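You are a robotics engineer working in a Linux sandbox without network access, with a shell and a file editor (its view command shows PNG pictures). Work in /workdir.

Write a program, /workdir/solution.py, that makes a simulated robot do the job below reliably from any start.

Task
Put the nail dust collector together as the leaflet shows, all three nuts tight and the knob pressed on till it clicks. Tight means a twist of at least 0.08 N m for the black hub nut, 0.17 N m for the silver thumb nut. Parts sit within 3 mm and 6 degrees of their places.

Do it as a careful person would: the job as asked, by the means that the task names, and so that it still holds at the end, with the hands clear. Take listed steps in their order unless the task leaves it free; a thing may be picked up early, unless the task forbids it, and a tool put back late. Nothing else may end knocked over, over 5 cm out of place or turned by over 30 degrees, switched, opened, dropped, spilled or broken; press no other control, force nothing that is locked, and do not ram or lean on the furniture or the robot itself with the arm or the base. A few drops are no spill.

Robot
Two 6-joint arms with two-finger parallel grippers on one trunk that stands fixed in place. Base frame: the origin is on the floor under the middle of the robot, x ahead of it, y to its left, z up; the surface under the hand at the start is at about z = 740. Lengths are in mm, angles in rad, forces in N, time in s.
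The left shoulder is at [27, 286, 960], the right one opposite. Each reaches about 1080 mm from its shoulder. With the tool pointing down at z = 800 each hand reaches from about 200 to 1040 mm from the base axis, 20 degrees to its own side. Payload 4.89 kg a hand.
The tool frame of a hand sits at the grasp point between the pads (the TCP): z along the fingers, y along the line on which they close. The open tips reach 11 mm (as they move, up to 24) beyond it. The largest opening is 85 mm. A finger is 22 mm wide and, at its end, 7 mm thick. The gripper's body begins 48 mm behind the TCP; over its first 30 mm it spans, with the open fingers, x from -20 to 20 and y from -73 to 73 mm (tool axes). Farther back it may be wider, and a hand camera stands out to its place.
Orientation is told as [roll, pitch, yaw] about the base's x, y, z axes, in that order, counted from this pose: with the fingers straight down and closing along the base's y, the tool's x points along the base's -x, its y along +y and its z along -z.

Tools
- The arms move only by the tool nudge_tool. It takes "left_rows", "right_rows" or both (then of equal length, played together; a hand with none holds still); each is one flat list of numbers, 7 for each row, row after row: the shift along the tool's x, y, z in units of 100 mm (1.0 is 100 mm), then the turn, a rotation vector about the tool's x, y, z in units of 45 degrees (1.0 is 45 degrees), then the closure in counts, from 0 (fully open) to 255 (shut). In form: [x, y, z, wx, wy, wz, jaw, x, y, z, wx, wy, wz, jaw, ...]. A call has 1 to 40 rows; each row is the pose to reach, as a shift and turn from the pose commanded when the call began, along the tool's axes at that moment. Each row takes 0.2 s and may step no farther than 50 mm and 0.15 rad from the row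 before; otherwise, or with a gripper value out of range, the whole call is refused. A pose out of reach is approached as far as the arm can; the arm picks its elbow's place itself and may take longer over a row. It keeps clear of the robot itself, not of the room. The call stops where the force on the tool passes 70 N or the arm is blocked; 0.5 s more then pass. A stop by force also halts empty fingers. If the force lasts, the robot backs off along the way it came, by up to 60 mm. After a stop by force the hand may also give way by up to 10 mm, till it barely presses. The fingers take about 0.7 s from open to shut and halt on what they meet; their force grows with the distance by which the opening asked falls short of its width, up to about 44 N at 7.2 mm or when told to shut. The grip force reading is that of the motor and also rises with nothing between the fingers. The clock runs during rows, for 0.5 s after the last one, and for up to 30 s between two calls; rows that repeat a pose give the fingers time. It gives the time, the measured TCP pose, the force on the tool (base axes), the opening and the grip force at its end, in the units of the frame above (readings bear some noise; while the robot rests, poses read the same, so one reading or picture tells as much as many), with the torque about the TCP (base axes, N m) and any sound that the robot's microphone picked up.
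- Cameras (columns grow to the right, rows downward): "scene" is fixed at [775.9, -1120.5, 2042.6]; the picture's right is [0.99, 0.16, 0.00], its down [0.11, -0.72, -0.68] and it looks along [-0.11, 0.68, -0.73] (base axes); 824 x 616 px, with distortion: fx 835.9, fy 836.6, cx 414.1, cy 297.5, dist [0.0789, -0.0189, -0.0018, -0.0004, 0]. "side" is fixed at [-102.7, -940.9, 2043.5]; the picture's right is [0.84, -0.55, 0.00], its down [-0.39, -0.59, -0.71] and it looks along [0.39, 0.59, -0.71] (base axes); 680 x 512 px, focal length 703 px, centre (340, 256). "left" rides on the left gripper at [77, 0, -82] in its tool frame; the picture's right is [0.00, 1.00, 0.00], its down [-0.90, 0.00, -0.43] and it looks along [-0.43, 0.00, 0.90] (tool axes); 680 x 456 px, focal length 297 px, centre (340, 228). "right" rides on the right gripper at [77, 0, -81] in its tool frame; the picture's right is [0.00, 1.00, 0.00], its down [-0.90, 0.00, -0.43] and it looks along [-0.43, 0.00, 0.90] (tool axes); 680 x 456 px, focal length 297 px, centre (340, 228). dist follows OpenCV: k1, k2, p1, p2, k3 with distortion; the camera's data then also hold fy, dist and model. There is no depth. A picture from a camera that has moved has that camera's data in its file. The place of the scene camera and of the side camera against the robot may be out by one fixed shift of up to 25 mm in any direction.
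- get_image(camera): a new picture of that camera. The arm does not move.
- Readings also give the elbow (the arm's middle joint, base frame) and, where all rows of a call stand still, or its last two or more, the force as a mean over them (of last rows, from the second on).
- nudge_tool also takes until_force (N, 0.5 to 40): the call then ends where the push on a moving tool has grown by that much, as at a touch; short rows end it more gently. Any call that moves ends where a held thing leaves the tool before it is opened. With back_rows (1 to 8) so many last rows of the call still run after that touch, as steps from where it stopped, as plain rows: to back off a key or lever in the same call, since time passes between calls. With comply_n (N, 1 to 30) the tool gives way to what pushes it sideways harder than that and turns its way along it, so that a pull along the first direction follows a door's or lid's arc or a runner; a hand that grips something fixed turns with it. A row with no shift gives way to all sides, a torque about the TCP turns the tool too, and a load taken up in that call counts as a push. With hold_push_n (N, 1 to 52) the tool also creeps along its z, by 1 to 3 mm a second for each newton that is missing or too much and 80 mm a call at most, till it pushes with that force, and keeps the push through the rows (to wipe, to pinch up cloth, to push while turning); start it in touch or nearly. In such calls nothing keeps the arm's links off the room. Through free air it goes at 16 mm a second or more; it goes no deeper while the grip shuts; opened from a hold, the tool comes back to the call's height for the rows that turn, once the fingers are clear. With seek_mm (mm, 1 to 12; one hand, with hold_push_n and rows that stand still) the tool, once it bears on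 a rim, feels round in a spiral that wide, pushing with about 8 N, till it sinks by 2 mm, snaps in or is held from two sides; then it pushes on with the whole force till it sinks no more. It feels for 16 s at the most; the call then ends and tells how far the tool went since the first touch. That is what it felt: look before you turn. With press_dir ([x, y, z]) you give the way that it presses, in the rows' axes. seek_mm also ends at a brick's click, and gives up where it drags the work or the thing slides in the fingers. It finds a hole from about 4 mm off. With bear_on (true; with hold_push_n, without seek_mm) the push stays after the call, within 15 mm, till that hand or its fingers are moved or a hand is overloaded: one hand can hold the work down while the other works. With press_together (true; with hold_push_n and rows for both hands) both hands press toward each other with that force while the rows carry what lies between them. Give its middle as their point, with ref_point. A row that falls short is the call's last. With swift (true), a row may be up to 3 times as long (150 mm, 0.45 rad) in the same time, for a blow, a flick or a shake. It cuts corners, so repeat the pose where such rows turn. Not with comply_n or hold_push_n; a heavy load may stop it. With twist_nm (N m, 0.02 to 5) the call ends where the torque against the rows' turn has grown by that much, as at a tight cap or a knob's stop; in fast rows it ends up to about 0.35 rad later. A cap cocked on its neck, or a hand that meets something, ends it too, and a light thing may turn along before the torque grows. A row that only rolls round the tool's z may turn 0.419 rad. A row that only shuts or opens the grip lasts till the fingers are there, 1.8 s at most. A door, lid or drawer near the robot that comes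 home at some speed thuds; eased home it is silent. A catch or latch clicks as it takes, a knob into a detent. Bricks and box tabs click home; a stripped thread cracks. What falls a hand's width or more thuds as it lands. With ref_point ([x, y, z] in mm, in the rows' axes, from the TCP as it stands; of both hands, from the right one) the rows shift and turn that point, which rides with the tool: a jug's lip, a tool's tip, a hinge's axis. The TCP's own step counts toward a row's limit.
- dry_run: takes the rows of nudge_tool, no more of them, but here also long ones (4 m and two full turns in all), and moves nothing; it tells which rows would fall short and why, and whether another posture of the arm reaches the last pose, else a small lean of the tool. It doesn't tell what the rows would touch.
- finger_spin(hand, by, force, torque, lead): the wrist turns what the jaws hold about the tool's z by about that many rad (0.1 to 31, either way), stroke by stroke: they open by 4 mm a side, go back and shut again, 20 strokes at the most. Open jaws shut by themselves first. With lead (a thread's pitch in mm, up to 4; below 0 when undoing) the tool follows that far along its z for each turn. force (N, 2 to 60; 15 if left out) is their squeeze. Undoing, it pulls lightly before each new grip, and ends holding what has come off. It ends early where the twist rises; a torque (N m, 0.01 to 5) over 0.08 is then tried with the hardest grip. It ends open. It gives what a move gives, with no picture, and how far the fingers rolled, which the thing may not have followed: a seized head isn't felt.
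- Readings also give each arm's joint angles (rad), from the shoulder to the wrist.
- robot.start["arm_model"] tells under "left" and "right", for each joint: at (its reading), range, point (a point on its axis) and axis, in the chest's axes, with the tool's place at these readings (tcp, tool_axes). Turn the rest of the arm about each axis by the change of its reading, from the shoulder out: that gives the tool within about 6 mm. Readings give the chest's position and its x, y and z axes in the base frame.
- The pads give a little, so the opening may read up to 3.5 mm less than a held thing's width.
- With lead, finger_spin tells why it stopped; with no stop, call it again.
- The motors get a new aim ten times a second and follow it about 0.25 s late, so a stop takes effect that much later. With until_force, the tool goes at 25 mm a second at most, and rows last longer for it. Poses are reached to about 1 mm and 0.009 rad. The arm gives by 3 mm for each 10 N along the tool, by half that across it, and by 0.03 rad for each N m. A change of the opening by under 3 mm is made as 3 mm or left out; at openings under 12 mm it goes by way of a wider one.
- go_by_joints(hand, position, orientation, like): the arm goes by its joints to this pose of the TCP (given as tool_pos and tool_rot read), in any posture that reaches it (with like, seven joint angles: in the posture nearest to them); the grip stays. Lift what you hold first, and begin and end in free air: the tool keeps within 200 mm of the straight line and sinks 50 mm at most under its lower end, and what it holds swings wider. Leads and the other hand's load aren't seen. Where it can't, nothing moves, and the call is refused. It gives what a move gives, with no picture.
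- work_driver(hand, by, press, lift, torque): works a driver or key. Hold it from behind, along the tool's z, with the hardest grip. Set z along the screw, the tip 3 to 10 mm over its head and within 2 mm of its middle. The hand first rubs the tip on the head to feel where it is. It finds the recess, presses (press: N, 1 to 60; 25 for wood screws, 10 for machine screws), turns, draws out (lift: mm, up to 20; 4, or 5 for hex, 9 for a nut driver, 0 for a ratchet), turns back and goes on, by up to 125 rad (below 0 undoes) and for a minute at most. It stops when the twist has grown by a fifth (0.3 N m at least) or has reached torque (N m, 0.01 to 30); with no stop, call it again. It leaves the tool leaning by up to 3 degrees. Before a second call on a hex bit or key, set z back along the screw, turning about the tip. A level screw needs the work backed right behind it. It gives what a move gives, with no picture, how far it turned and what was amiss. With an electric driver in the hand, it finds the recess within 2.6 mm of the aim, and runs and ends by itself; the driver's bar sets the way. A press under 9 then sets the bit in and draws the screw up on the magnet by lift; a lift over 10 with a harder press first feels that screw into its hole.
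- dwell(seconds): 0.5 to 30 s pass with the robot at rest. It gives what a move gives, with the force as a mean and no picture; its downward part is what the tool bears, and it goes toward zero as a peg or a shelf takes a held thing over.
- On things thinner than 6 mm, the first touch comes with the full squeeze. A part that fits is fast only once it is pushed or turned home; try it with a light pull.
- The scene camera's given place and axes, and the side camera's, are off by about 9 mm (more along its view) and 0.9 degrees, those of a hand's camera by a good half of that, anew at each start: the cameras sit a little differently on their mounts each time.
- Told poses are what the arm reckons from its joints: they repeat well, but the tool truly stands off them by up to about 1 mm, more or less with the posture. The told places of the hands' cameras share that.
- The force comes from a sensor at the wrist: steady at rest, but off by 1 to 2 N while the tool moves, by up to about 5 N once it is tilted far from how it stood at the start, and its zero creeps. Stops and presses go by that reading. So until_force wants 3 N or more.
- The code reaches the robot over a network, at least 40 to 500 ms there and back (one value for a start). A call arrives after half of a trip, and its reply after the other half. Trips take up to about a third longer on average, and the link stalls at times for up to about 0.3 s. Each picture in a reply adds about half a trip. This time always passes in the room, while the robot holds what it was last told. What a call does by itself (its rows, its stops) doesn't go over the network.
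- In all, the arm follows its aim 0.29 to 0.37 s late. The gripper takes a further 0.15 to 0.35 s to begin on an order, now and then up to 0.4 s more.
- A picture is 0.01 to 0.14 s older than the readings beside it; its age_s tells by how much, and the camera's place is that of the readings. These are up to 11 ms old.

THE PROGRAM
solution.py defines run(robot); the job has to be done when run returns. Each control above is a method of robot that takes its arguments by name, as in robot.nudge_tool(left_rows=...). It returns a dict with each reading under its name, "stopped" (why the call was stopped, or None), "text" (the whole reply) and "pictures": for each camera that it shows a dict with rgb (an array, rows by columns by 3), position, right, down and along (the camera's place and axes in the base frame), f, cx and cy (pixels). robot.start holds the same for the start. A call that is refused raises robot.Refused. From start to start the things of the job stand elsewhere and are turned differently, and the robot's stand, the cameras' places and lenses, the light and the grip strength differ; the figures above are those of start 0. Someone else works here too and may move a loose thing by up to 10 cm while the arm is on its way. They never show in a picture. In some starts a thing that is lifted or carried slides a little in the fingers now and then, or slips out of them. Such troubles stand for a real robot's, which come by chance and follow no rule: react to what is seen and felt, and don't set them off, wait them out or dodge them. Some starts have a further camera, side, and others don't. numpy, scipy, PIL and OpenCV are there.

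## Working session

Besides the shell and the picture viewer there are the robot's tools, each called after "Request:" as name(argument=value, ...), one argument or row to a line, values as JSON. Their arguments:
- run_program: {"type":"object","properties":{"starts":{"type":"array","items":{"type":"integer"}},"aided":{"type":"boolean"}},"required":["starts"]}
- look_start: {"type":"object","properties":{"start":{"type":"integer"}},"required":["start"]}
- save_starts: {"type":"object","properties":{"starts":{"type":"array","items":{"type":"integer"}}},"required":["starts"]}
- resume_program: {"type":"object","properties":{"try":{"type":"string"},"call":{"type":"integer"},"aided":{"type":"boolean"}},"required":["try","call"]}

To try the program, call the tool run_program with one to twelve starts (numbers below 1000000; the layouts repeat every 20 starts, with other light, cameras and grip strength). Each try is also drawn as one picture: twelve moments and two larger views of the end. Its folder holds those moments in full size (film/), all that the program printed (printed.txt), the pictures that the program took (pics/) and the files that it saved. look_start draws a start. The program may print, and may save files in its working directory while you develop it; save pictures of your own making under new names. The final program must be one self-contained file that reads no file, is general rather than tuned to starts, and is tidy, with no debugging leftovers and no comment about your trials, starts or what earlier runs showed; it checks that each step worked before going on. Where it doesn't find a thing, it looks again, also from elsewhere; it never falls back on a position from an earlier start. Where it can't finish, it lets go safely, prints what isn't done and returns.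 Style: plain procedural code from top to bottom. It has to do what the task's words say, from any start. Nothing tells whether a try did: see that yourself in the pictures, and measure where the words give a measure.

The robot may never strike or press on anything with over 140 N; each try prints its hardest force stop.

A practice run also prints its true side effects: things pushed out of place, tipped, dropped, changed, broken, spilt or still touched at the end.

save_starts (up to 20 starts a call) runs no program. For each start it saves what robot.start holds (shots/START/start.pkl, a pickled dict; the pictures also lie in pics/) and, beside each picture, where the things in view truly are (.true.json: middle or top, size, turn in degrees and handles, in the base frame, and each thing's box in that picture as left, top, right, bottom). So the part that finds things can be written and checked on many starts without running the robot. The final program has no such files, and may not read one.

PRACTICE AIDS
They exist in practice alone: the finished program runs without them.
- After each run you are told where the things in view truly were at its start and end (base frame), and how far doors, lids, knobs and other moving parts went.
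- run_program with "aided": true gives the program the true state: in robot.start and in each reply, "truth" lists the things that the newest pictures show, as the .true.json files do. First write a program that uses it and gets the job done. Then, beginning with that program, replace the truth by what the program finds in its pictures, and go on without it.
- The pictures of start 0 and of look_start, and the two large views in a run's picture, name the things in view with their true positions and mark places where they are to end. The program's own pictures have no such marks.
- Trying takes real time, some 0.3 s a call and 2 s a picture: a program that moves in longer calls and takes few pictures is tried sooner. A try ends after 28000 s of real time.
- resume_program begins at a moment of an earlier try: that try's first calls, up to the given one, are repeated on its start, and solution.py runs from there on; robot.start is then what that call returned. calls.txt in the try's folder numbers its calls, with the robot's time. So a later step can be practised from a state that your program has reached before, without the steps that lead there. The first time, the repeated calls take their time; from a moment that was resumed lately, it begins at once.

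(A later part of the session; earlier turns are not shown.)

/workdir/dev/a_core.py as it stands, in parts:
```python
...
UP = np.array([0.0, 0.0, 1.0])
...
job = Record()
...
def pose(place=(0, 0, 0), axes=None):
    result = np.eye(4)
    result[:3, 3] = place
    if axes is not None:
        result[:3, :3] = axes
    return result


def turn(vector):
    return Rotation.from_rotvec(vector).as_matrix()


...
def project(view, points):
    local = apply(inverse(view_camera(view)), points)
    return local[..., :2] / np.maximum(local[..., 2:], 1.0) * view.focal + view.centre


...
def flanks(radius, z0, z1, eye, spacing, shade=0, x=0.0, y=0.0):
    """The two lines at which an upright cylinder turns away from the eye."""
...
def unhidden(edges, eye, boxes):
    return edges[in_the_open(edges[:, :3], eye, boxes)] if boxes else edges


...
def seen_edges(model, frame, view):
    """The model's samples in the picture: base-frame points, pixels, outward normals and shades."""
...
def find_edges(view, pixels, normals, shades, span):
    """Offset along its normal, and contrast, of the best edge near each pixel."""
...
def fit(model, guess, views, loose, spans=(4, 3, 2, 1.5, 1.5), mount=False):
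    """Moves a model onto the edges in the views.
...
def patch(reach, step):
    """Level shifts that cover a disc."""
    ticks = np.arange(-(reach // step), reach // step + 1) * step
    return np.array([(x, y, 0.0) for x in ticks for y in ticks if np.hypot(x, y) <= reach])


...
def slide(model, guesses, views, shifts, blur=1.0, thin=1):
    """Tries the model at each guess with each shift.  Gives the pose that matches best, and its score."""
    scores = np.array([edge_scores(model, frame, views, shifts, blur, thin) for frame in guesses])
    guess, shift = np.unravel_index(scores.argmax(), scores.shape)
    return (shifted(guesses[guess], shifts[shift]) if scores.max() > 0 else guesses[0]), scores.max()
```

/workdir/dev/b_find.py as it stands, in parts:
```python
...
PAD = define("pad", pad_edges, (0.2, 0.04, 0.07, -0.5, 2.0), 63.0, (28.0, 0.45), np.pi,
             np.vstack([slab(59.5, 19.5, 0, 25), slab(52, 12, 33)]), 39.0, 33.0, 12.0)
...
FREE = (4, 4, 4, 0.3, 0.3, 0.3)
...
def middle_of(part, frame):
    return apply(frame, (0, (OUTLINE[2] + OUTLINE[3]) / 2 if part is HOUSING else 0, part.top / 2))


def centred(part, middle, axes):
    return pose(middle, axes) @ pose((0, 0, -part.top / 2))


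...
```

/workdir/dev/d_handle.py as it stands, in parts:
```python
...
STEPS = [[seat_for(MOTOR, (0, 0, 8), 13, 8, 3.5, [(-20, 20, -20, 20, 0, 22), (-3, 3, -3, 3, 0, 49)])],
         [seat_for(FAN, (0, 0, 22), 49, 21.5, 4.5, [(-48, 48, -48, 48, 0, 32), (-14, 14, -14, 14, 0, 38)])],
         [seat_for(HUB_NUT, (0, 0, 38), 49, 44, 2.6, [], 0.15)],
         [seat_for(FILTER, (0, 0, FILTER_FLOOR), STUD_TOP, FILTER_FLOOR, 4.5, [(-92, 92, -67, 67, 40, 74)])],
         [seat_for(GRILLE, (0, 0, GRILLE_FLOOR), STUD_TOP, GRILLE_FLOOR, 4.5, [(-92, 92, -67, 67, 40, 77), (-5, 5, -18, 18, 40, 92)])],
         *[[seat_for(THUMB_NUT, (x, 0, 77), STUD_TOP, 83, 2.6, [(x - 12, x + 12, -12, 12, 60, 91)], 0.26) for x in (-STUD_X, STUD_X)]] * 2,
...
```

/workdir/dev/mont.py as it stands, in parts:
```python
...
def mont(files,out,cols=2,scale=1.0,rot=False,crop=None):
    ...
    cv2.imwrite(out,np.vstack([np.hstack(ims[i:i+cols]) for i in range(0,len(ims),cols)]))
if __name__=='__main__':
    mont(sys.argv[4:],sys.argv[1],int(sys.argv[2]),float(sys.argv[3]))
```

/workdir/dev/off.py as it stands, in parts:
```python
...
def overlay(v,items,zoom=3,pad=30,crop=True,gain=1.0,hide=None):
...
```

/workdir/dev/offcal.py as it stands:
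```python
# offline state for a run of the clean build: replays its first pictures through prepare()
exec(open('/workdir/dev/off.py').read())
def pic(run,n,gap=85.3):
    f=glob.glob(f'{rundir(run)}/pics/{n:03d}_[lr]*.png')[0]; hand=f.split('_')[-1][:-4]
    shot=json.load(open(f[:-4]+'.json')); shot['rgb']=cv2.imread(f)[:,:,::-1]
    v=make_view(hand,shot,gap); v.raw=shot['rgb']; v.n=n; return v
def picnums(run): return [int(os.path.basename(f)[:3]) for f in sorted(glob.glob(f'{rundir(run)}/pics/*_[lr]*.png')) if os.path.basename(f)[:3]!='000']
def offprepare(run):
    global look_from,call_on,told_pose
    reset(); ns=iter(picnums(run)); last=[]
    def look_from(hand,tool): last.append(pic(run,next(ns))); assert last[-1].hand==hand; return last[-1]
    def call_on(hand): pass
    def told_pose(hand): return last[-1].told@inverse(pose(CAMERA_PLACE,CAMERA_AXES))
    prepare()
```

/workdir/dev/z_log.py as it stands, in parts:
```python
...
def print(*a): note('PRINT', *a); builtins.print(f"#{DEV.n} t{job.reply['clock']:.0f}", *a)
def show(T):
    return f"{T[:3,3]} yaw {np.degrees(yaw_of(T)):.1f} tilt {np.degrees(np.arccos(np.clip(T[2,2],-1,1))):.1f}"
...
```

```bash
cd /workdir; cat > dev/t33.py <<'E'
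exec(open('/workdir/dev/offcal.py').read())
run='015_start208'; offprepare(run)
ims=[]
for n,c in ((437,None),(439,None),(448,None),(469,None),(471,None),(416,None),(419,None),(414,None)):
    v=pic(run,n); c=np.array((632,-437,756) if n>460 else (800,-40,756) if n>430 else (874,-153,763),float)
    p=project(v,c).astype(int); r=125
    im=cv2.copyMakeBorder(np.ascontiguousarray(v.raw[:,:,::-1]),r,r,r,r,0)[p[1]:p[1]+2*r,p[0]:p[0]+2*r]
    ims.append(cv2.resize(np.clip(im*1.3,0,255).astype(np.uint8),None,fx=2,fy=2,interpolation=cv2.INTER_CUBIC)[::-1,::-1].copy())
mont(ims,'/workdir/dev/m1.png',4,1)
E
python3 dev/t33.py
```

```text
calibrated left [643.31  33.99 740.23] yaw 177.1 tilt 0.0 0.93
calibrated right [643.8   33.18 740.14] yaw 177.4 tilt 0.0 0.92
```

View /workdir/dev/m1.png

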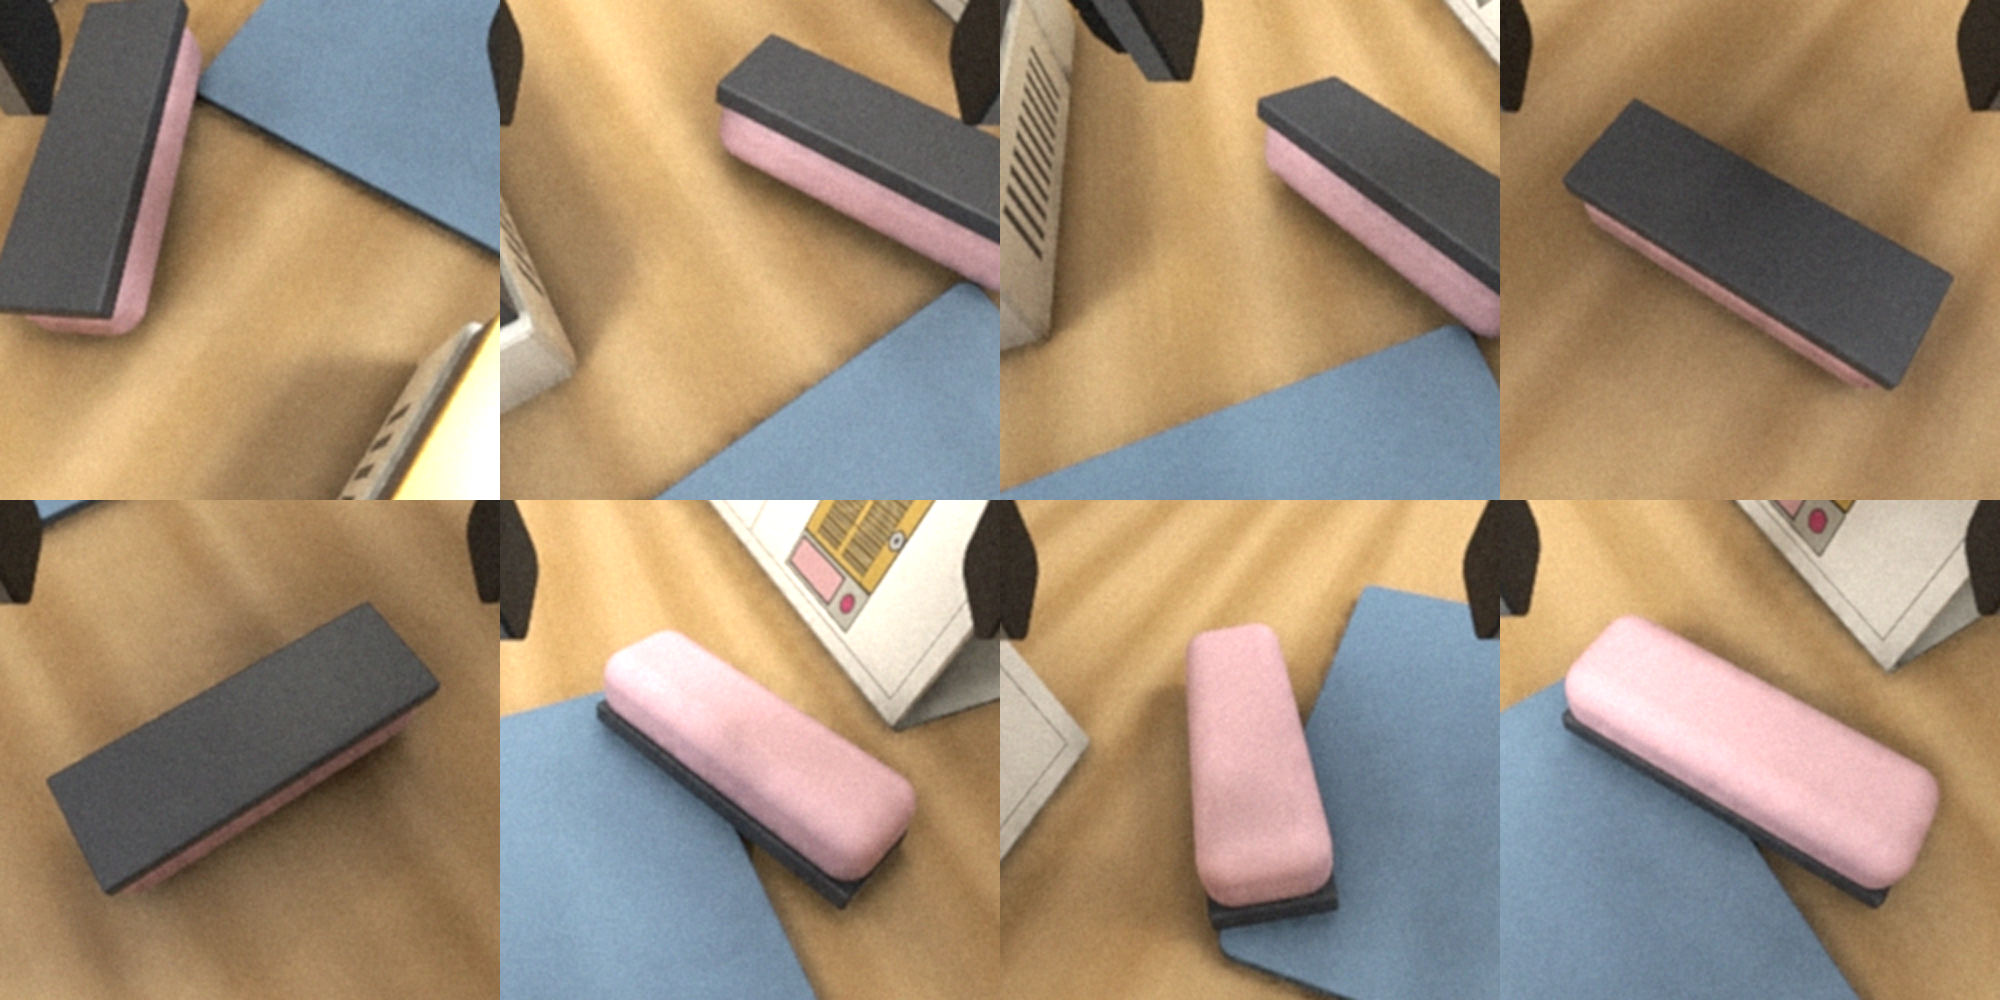

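```bash
cd /workdir; cat > dev/t34.py <<'E'
exec(open('/workdir/dev/offcal.py').read())
def rounded_box(half, z0, z1, radius, eye, spacing, shade=0):
    """The outline of a box whose edges are rounded, as the eye sees it."""
    inner, middle = np.array([*half, (z1 - z0) / 2]) - radius, UP * (z0 + z1) / 2
    edges = []
    for order in ([0, 1, 2], [1, 2, 0], [2, 0, 1]):
        a, b, length = inner[order]
        for corner in np.array([(a, b), (-a, b), (-a, -b), (a, -b)]):
            lines = flanks(radius, -length - 1, length + 1, (eye - middle)[order], spacing, shade, *corner)
            lines = lines[((lines[:, :2] - corner) * corner > 0).all(1)]
            back = np.argsort(order)
            edges.append(np.c_[lines[:, back] + middle, lines[:, 3 + back], lines[:, 6]])
    return np.vstack(edges)
def mk(g):
    bx,by,bz,br,cx,cy,c0,c1,r=g
    def model(eye):
        plate=rounded_box((bx,by),0,bz,br,eye,4,-1); cushion=rounded_box((cx,cy),c0,c1,r,eye,3)
        return np.vstack([unhidden(plate,eye,[(-cx+2.5,cx-2.5,-cy+2.5,cy-2.5,c0+2.5,c1-2.5)]),unhidden(cushion,eye,[(-bx,bx,-by,by,0,bz+.5)])])
    return model
if __name__=='__main__':
    run='015_start208'; offprepare(run); job.taken=[st[0] for st in STEPS[:5]]+STEPS[5]+STEPS[7]
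    g=np.array([60,20,8,1,60,20,6.5,33.5,10.]); sets=[]
    PAD.edges=mk(g)
    for ns,c,flip,yaw in (([435,437,439,442,444,446,448],None,1,None),([467,469,471],(632,-437,756),1,0),([410,412,414,416,419],(874,-153,763),0,-63)):
        V=[pic(run,n) for n in ns]
        if c is None:
            best=max((slide(PAD.edges,[centred(PAD,(830,-30,756),turn(UP*y)@turn([np.pi,0,0]))],V,patch(60,3),2) for y in np.arange(0,np.pi,.05)),key=lambda x:x[1]); T=best[0]
        else: T=centred(PAD,c,turn(UP*np.radians(yaw))@turn([np.pi*flip,0,0]))
        T,s=max((fit(PAD.edges,T@pose(axes=turn([a,0,0])),V,FREE,(8,6,4,3,2,2,1.5)) for a in (-.2,0,.2)),key=lambda x:x[1]); print(ns,show(T),middle_of(PAD,T),s); sets.append([V,T])
    def score(g):
        m=mk(g); tot=0
        for V,T in sets:
            T2,s=fit(m,T,V,FREE,(2,1.5)); 
            e=[]
            for v in V:
                pts,px,nr,sh=seen_edges(m,T2,v); o,c=find_edges(v,px,nr,sh,2); e.append(np.where(c>4,np.exp(-o**2/.5),0))
            tot+=np.concatenate(e).mean()
        return tot/len(sets)
    best=score(g); print(best)
    for step in (1,.5,.25):
        for it in range(2):
            for i in range(9):
                for d in (step,-step):
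                    while True:
                        h=g.copy(); h[i]+=d
                        if h[3]<.3: break
                        s=score(h)
                        if s>best+1e-4: best,g=s,h
                        else: break
            for S in sets: S[1],s=fit(mk(g),S[1],S[0],FREE,(3,2,1.5))
        print(step,g,best)
    ims=[]
    for V,T in sets:
        print(show(T),middle_of(PAD,T),fit(mk(g),T,V,FREE)[1]); ims+=[overlay(v,[(mk(g),T)],3,15) for v in V[-3:]]
    mont(ims,'/workdir/dev/m1.png',3,1)
E
time python3 dev/t34.py
```

```text
calibrated left [643.31  33.99 740.23] yaw 177.1 tilt 0.0 0.93
calibrated right [643.8   33.18 740.14] yaw 177.4 tilt 0.0 0.92
[435, 437, 439, 442, 444, 446, 448] [860.29 -38.93 776.75] yaw -64.5 tilt 165.0 [856.43 -40.77 760.81] 0.6961444616317749
[467, 469, 471] [ 632.31 -438.22  773.  ] yaw 179.7 tilt 179.3 [ 632.19 -438.06  756.5 ] 0.8347033262252808
[410, 412, 414, 416, 419] [ 872.17 -152.51  745.9 ] yaw -62.3 tilt 6.9 [ 874.12 -152.82  762.28] 0.7380295991897583
0.5814601647530283
1 [60.  20.   8.   4.  60.  20.   7.5 33.5 10. ] 0.7753121974114888
0.5 [60.5 20.   8.   4.  60.  20.   7.  33.5 10.5] 0.7981131625981059
0.25 [60.5  20.25  8.    4.   60.   19.75  6.   33.5  10.5 ] 0.8230827602381748
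[860.38 -38.75 777.99] yaw -64.6 tilt 163.2 [856.05 -40.76 762.2 ] 0.8716748356819153
[ 632.25 -438.01  772.42] yaw 179.7 tilt 180.0 [ 632.24 -438.01  755.92] 0.9694183468818665
[ 871.14 -153.08  746.32] yaw -62.3 tilt 9.1 [ 873.74 -152.93  762.61] 0.9627906680107117/workdir/dev/a_core.py:332: RuntimeWarning: invalid value encountered in divide
  return np.c_[a + along * (b - a) / length, np.tile([*((b - a) / length), shade], (len(along), 1))]

real	0m22.084s
user	0m22.112s
sys	0m0.132s
```

View /workdir/dev/m1.png

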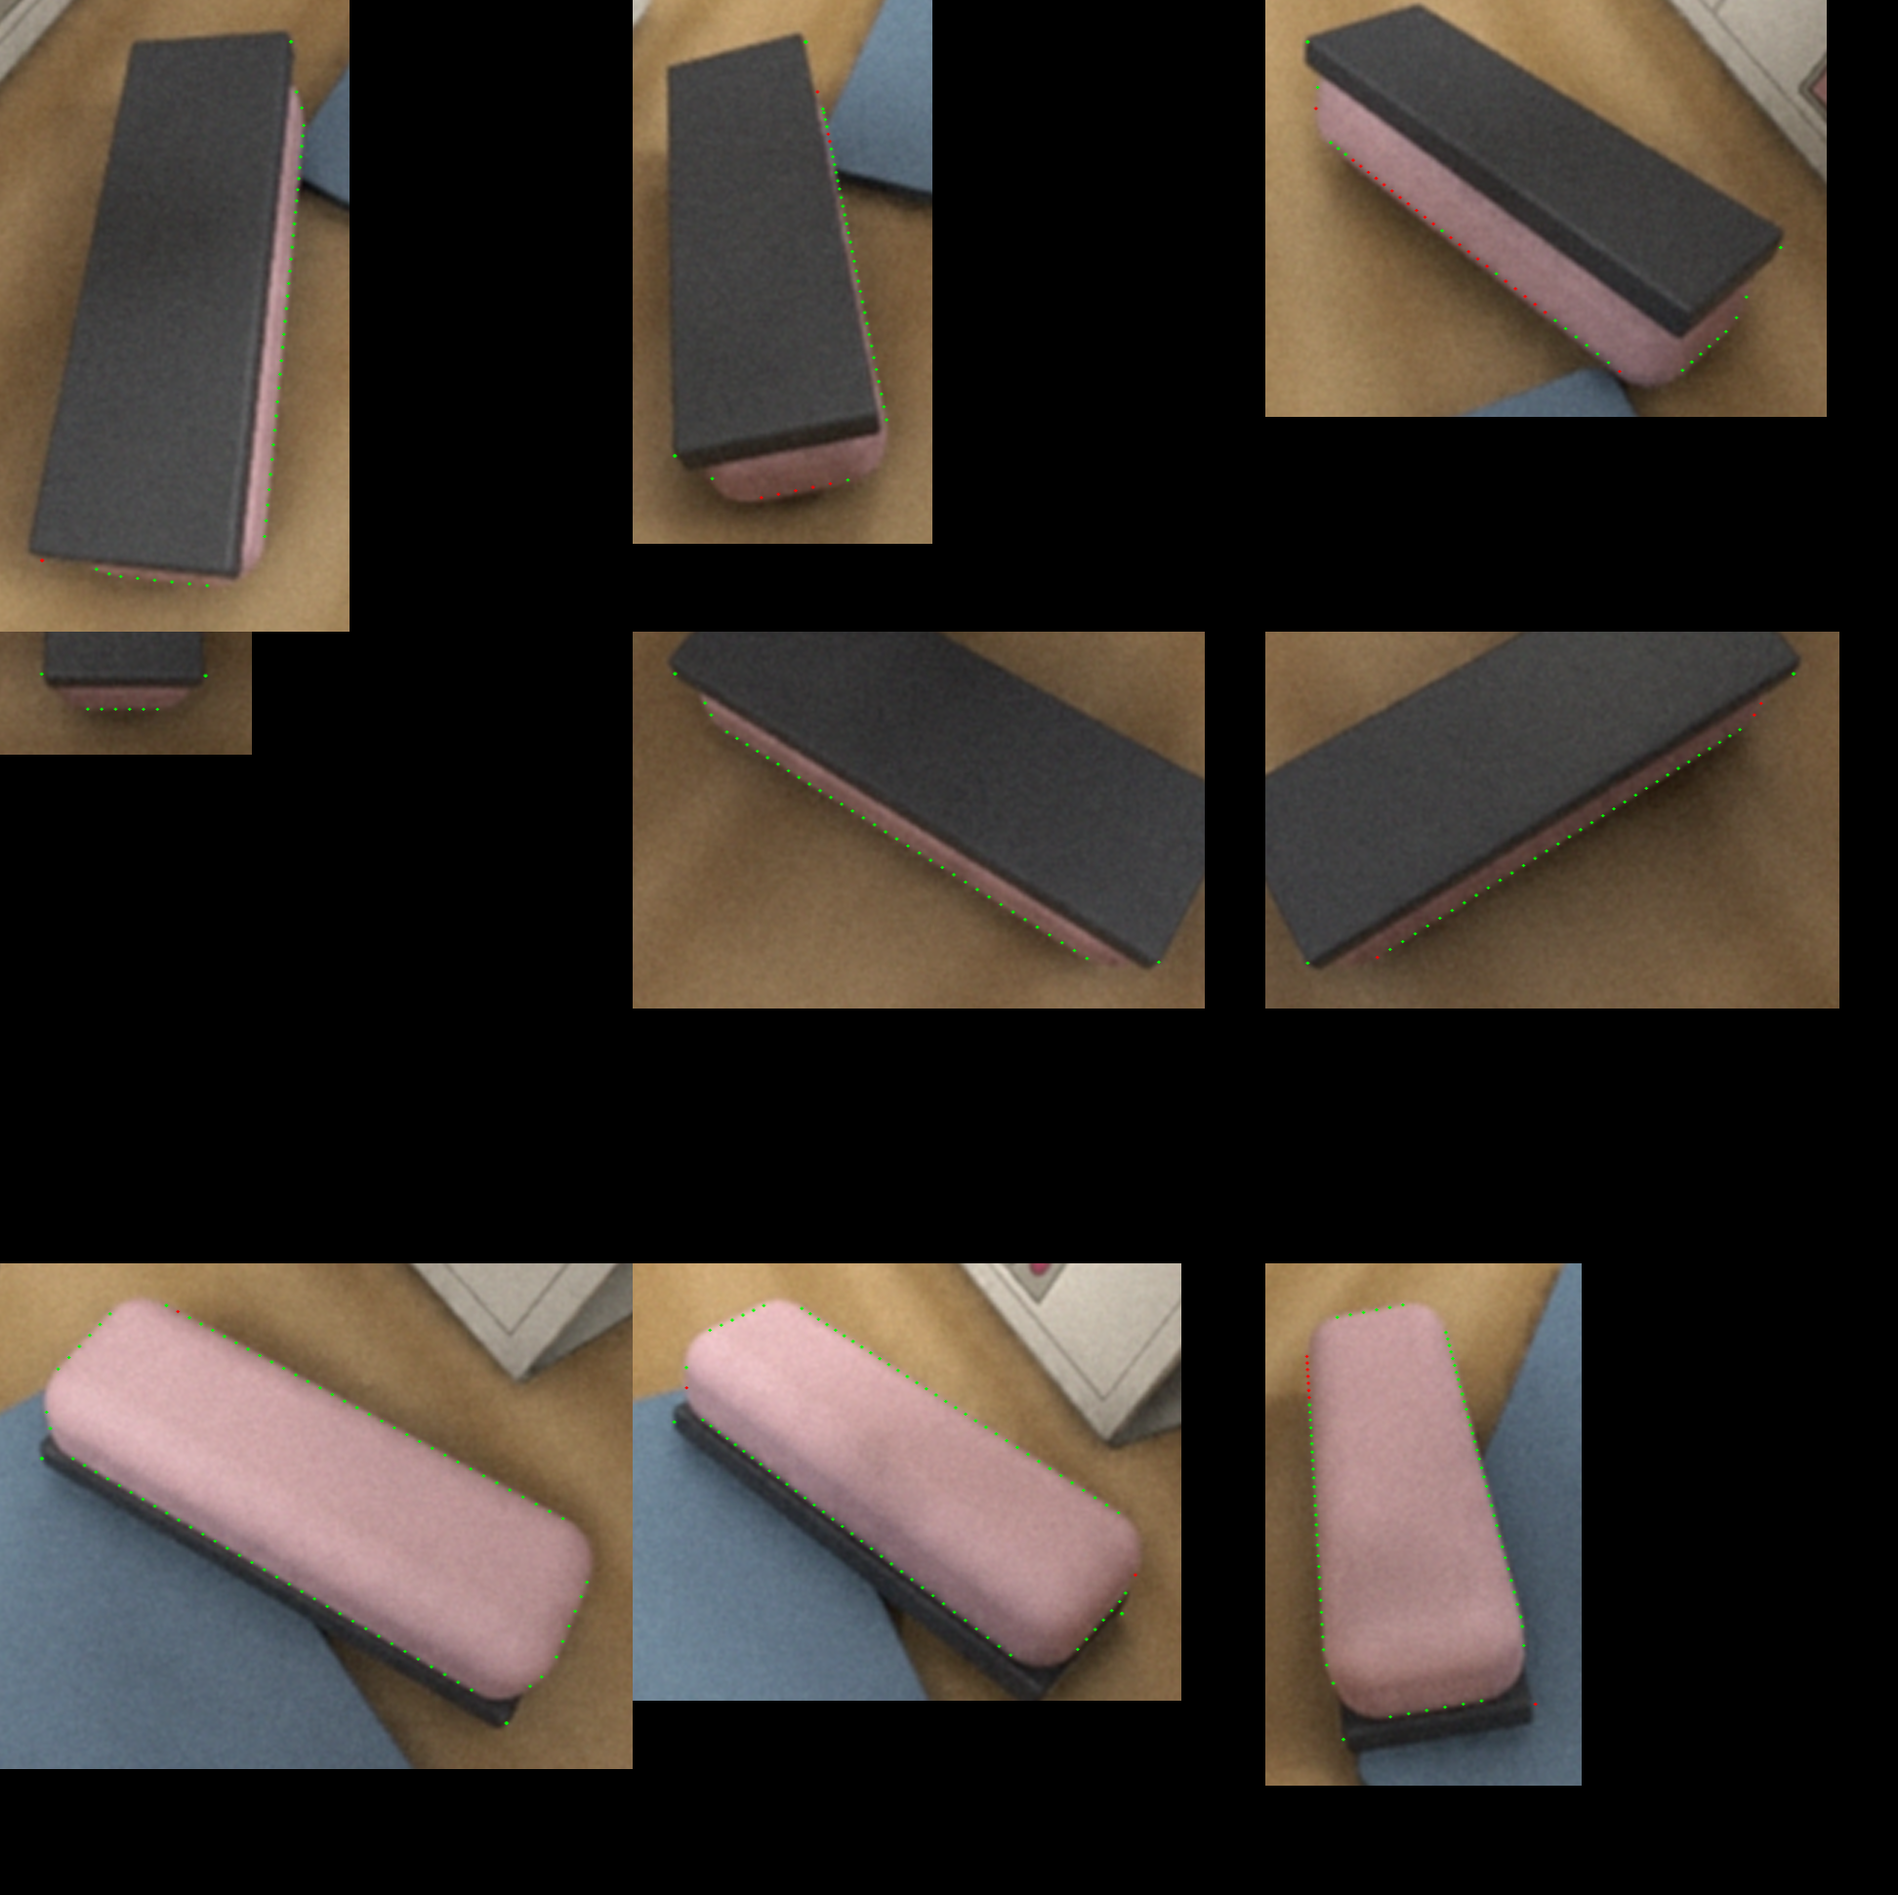

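```bash
cd /workdir; sed -i 's/if h\[3\]<.3: break/if not .3<h[3]<2.2 or h[2]<5: break/' dev/t34.py; python3 dev/t34.py
```

```text
calibrated left [643.31  33.99 740.23] yaw 177.1 tilt 0.0 0.93
calibrated right [643.8   33.18 740.14] yaw 177.4 tilt 0.0 0.92
[435, 437, 439, 442, 444, 446, 448] [860.29 -38.93 776.75] yaw -64.5 tilt 165.0 [856.43 -40.77 760.81] 0.6961444616317749
[467, 469, 471] [ 632.31 -438.22  773.  ] yaw 179.7 tilt 179.3 [ 632.19 -438.06  756.5 ] 0.8347033262252808
[410, 412, 414, 416, 419] [ 872.17 -152.51  745.9 ] yaw -62.3 tilt 6.9 [ 874.12 -152.82  762.28] 0.7380295991897583
0.5814601647530283
1 [60.  20.   8.   2.  60.  20.   7.5 32.5 10. ] 0.7295266607671761
0.5 [60.  20.   7.5  2.  60.  20.   6.5 32.  10. ] 0.7410124739312272
0.25 [60.25 20.    7.5   2.   60.   20.    6.25 32.   10.  ] 0.7458059480172414
[859.72 -39.18 776.95] yaw -64.6 tilt 165.8 [856.06 -40.92 760.95] 0.8401143550872803
[ 632.31 -438.03  772.55] yaw 179.7 tilt 179.8 [ 632.35 -437.99  756.05] 0.9823657870292664
[ 871.7  -152.96  746.77] yaw -62.4 tilt 7.9 [ 873.97 -152.92  763.12] 0.8397963643074036
```

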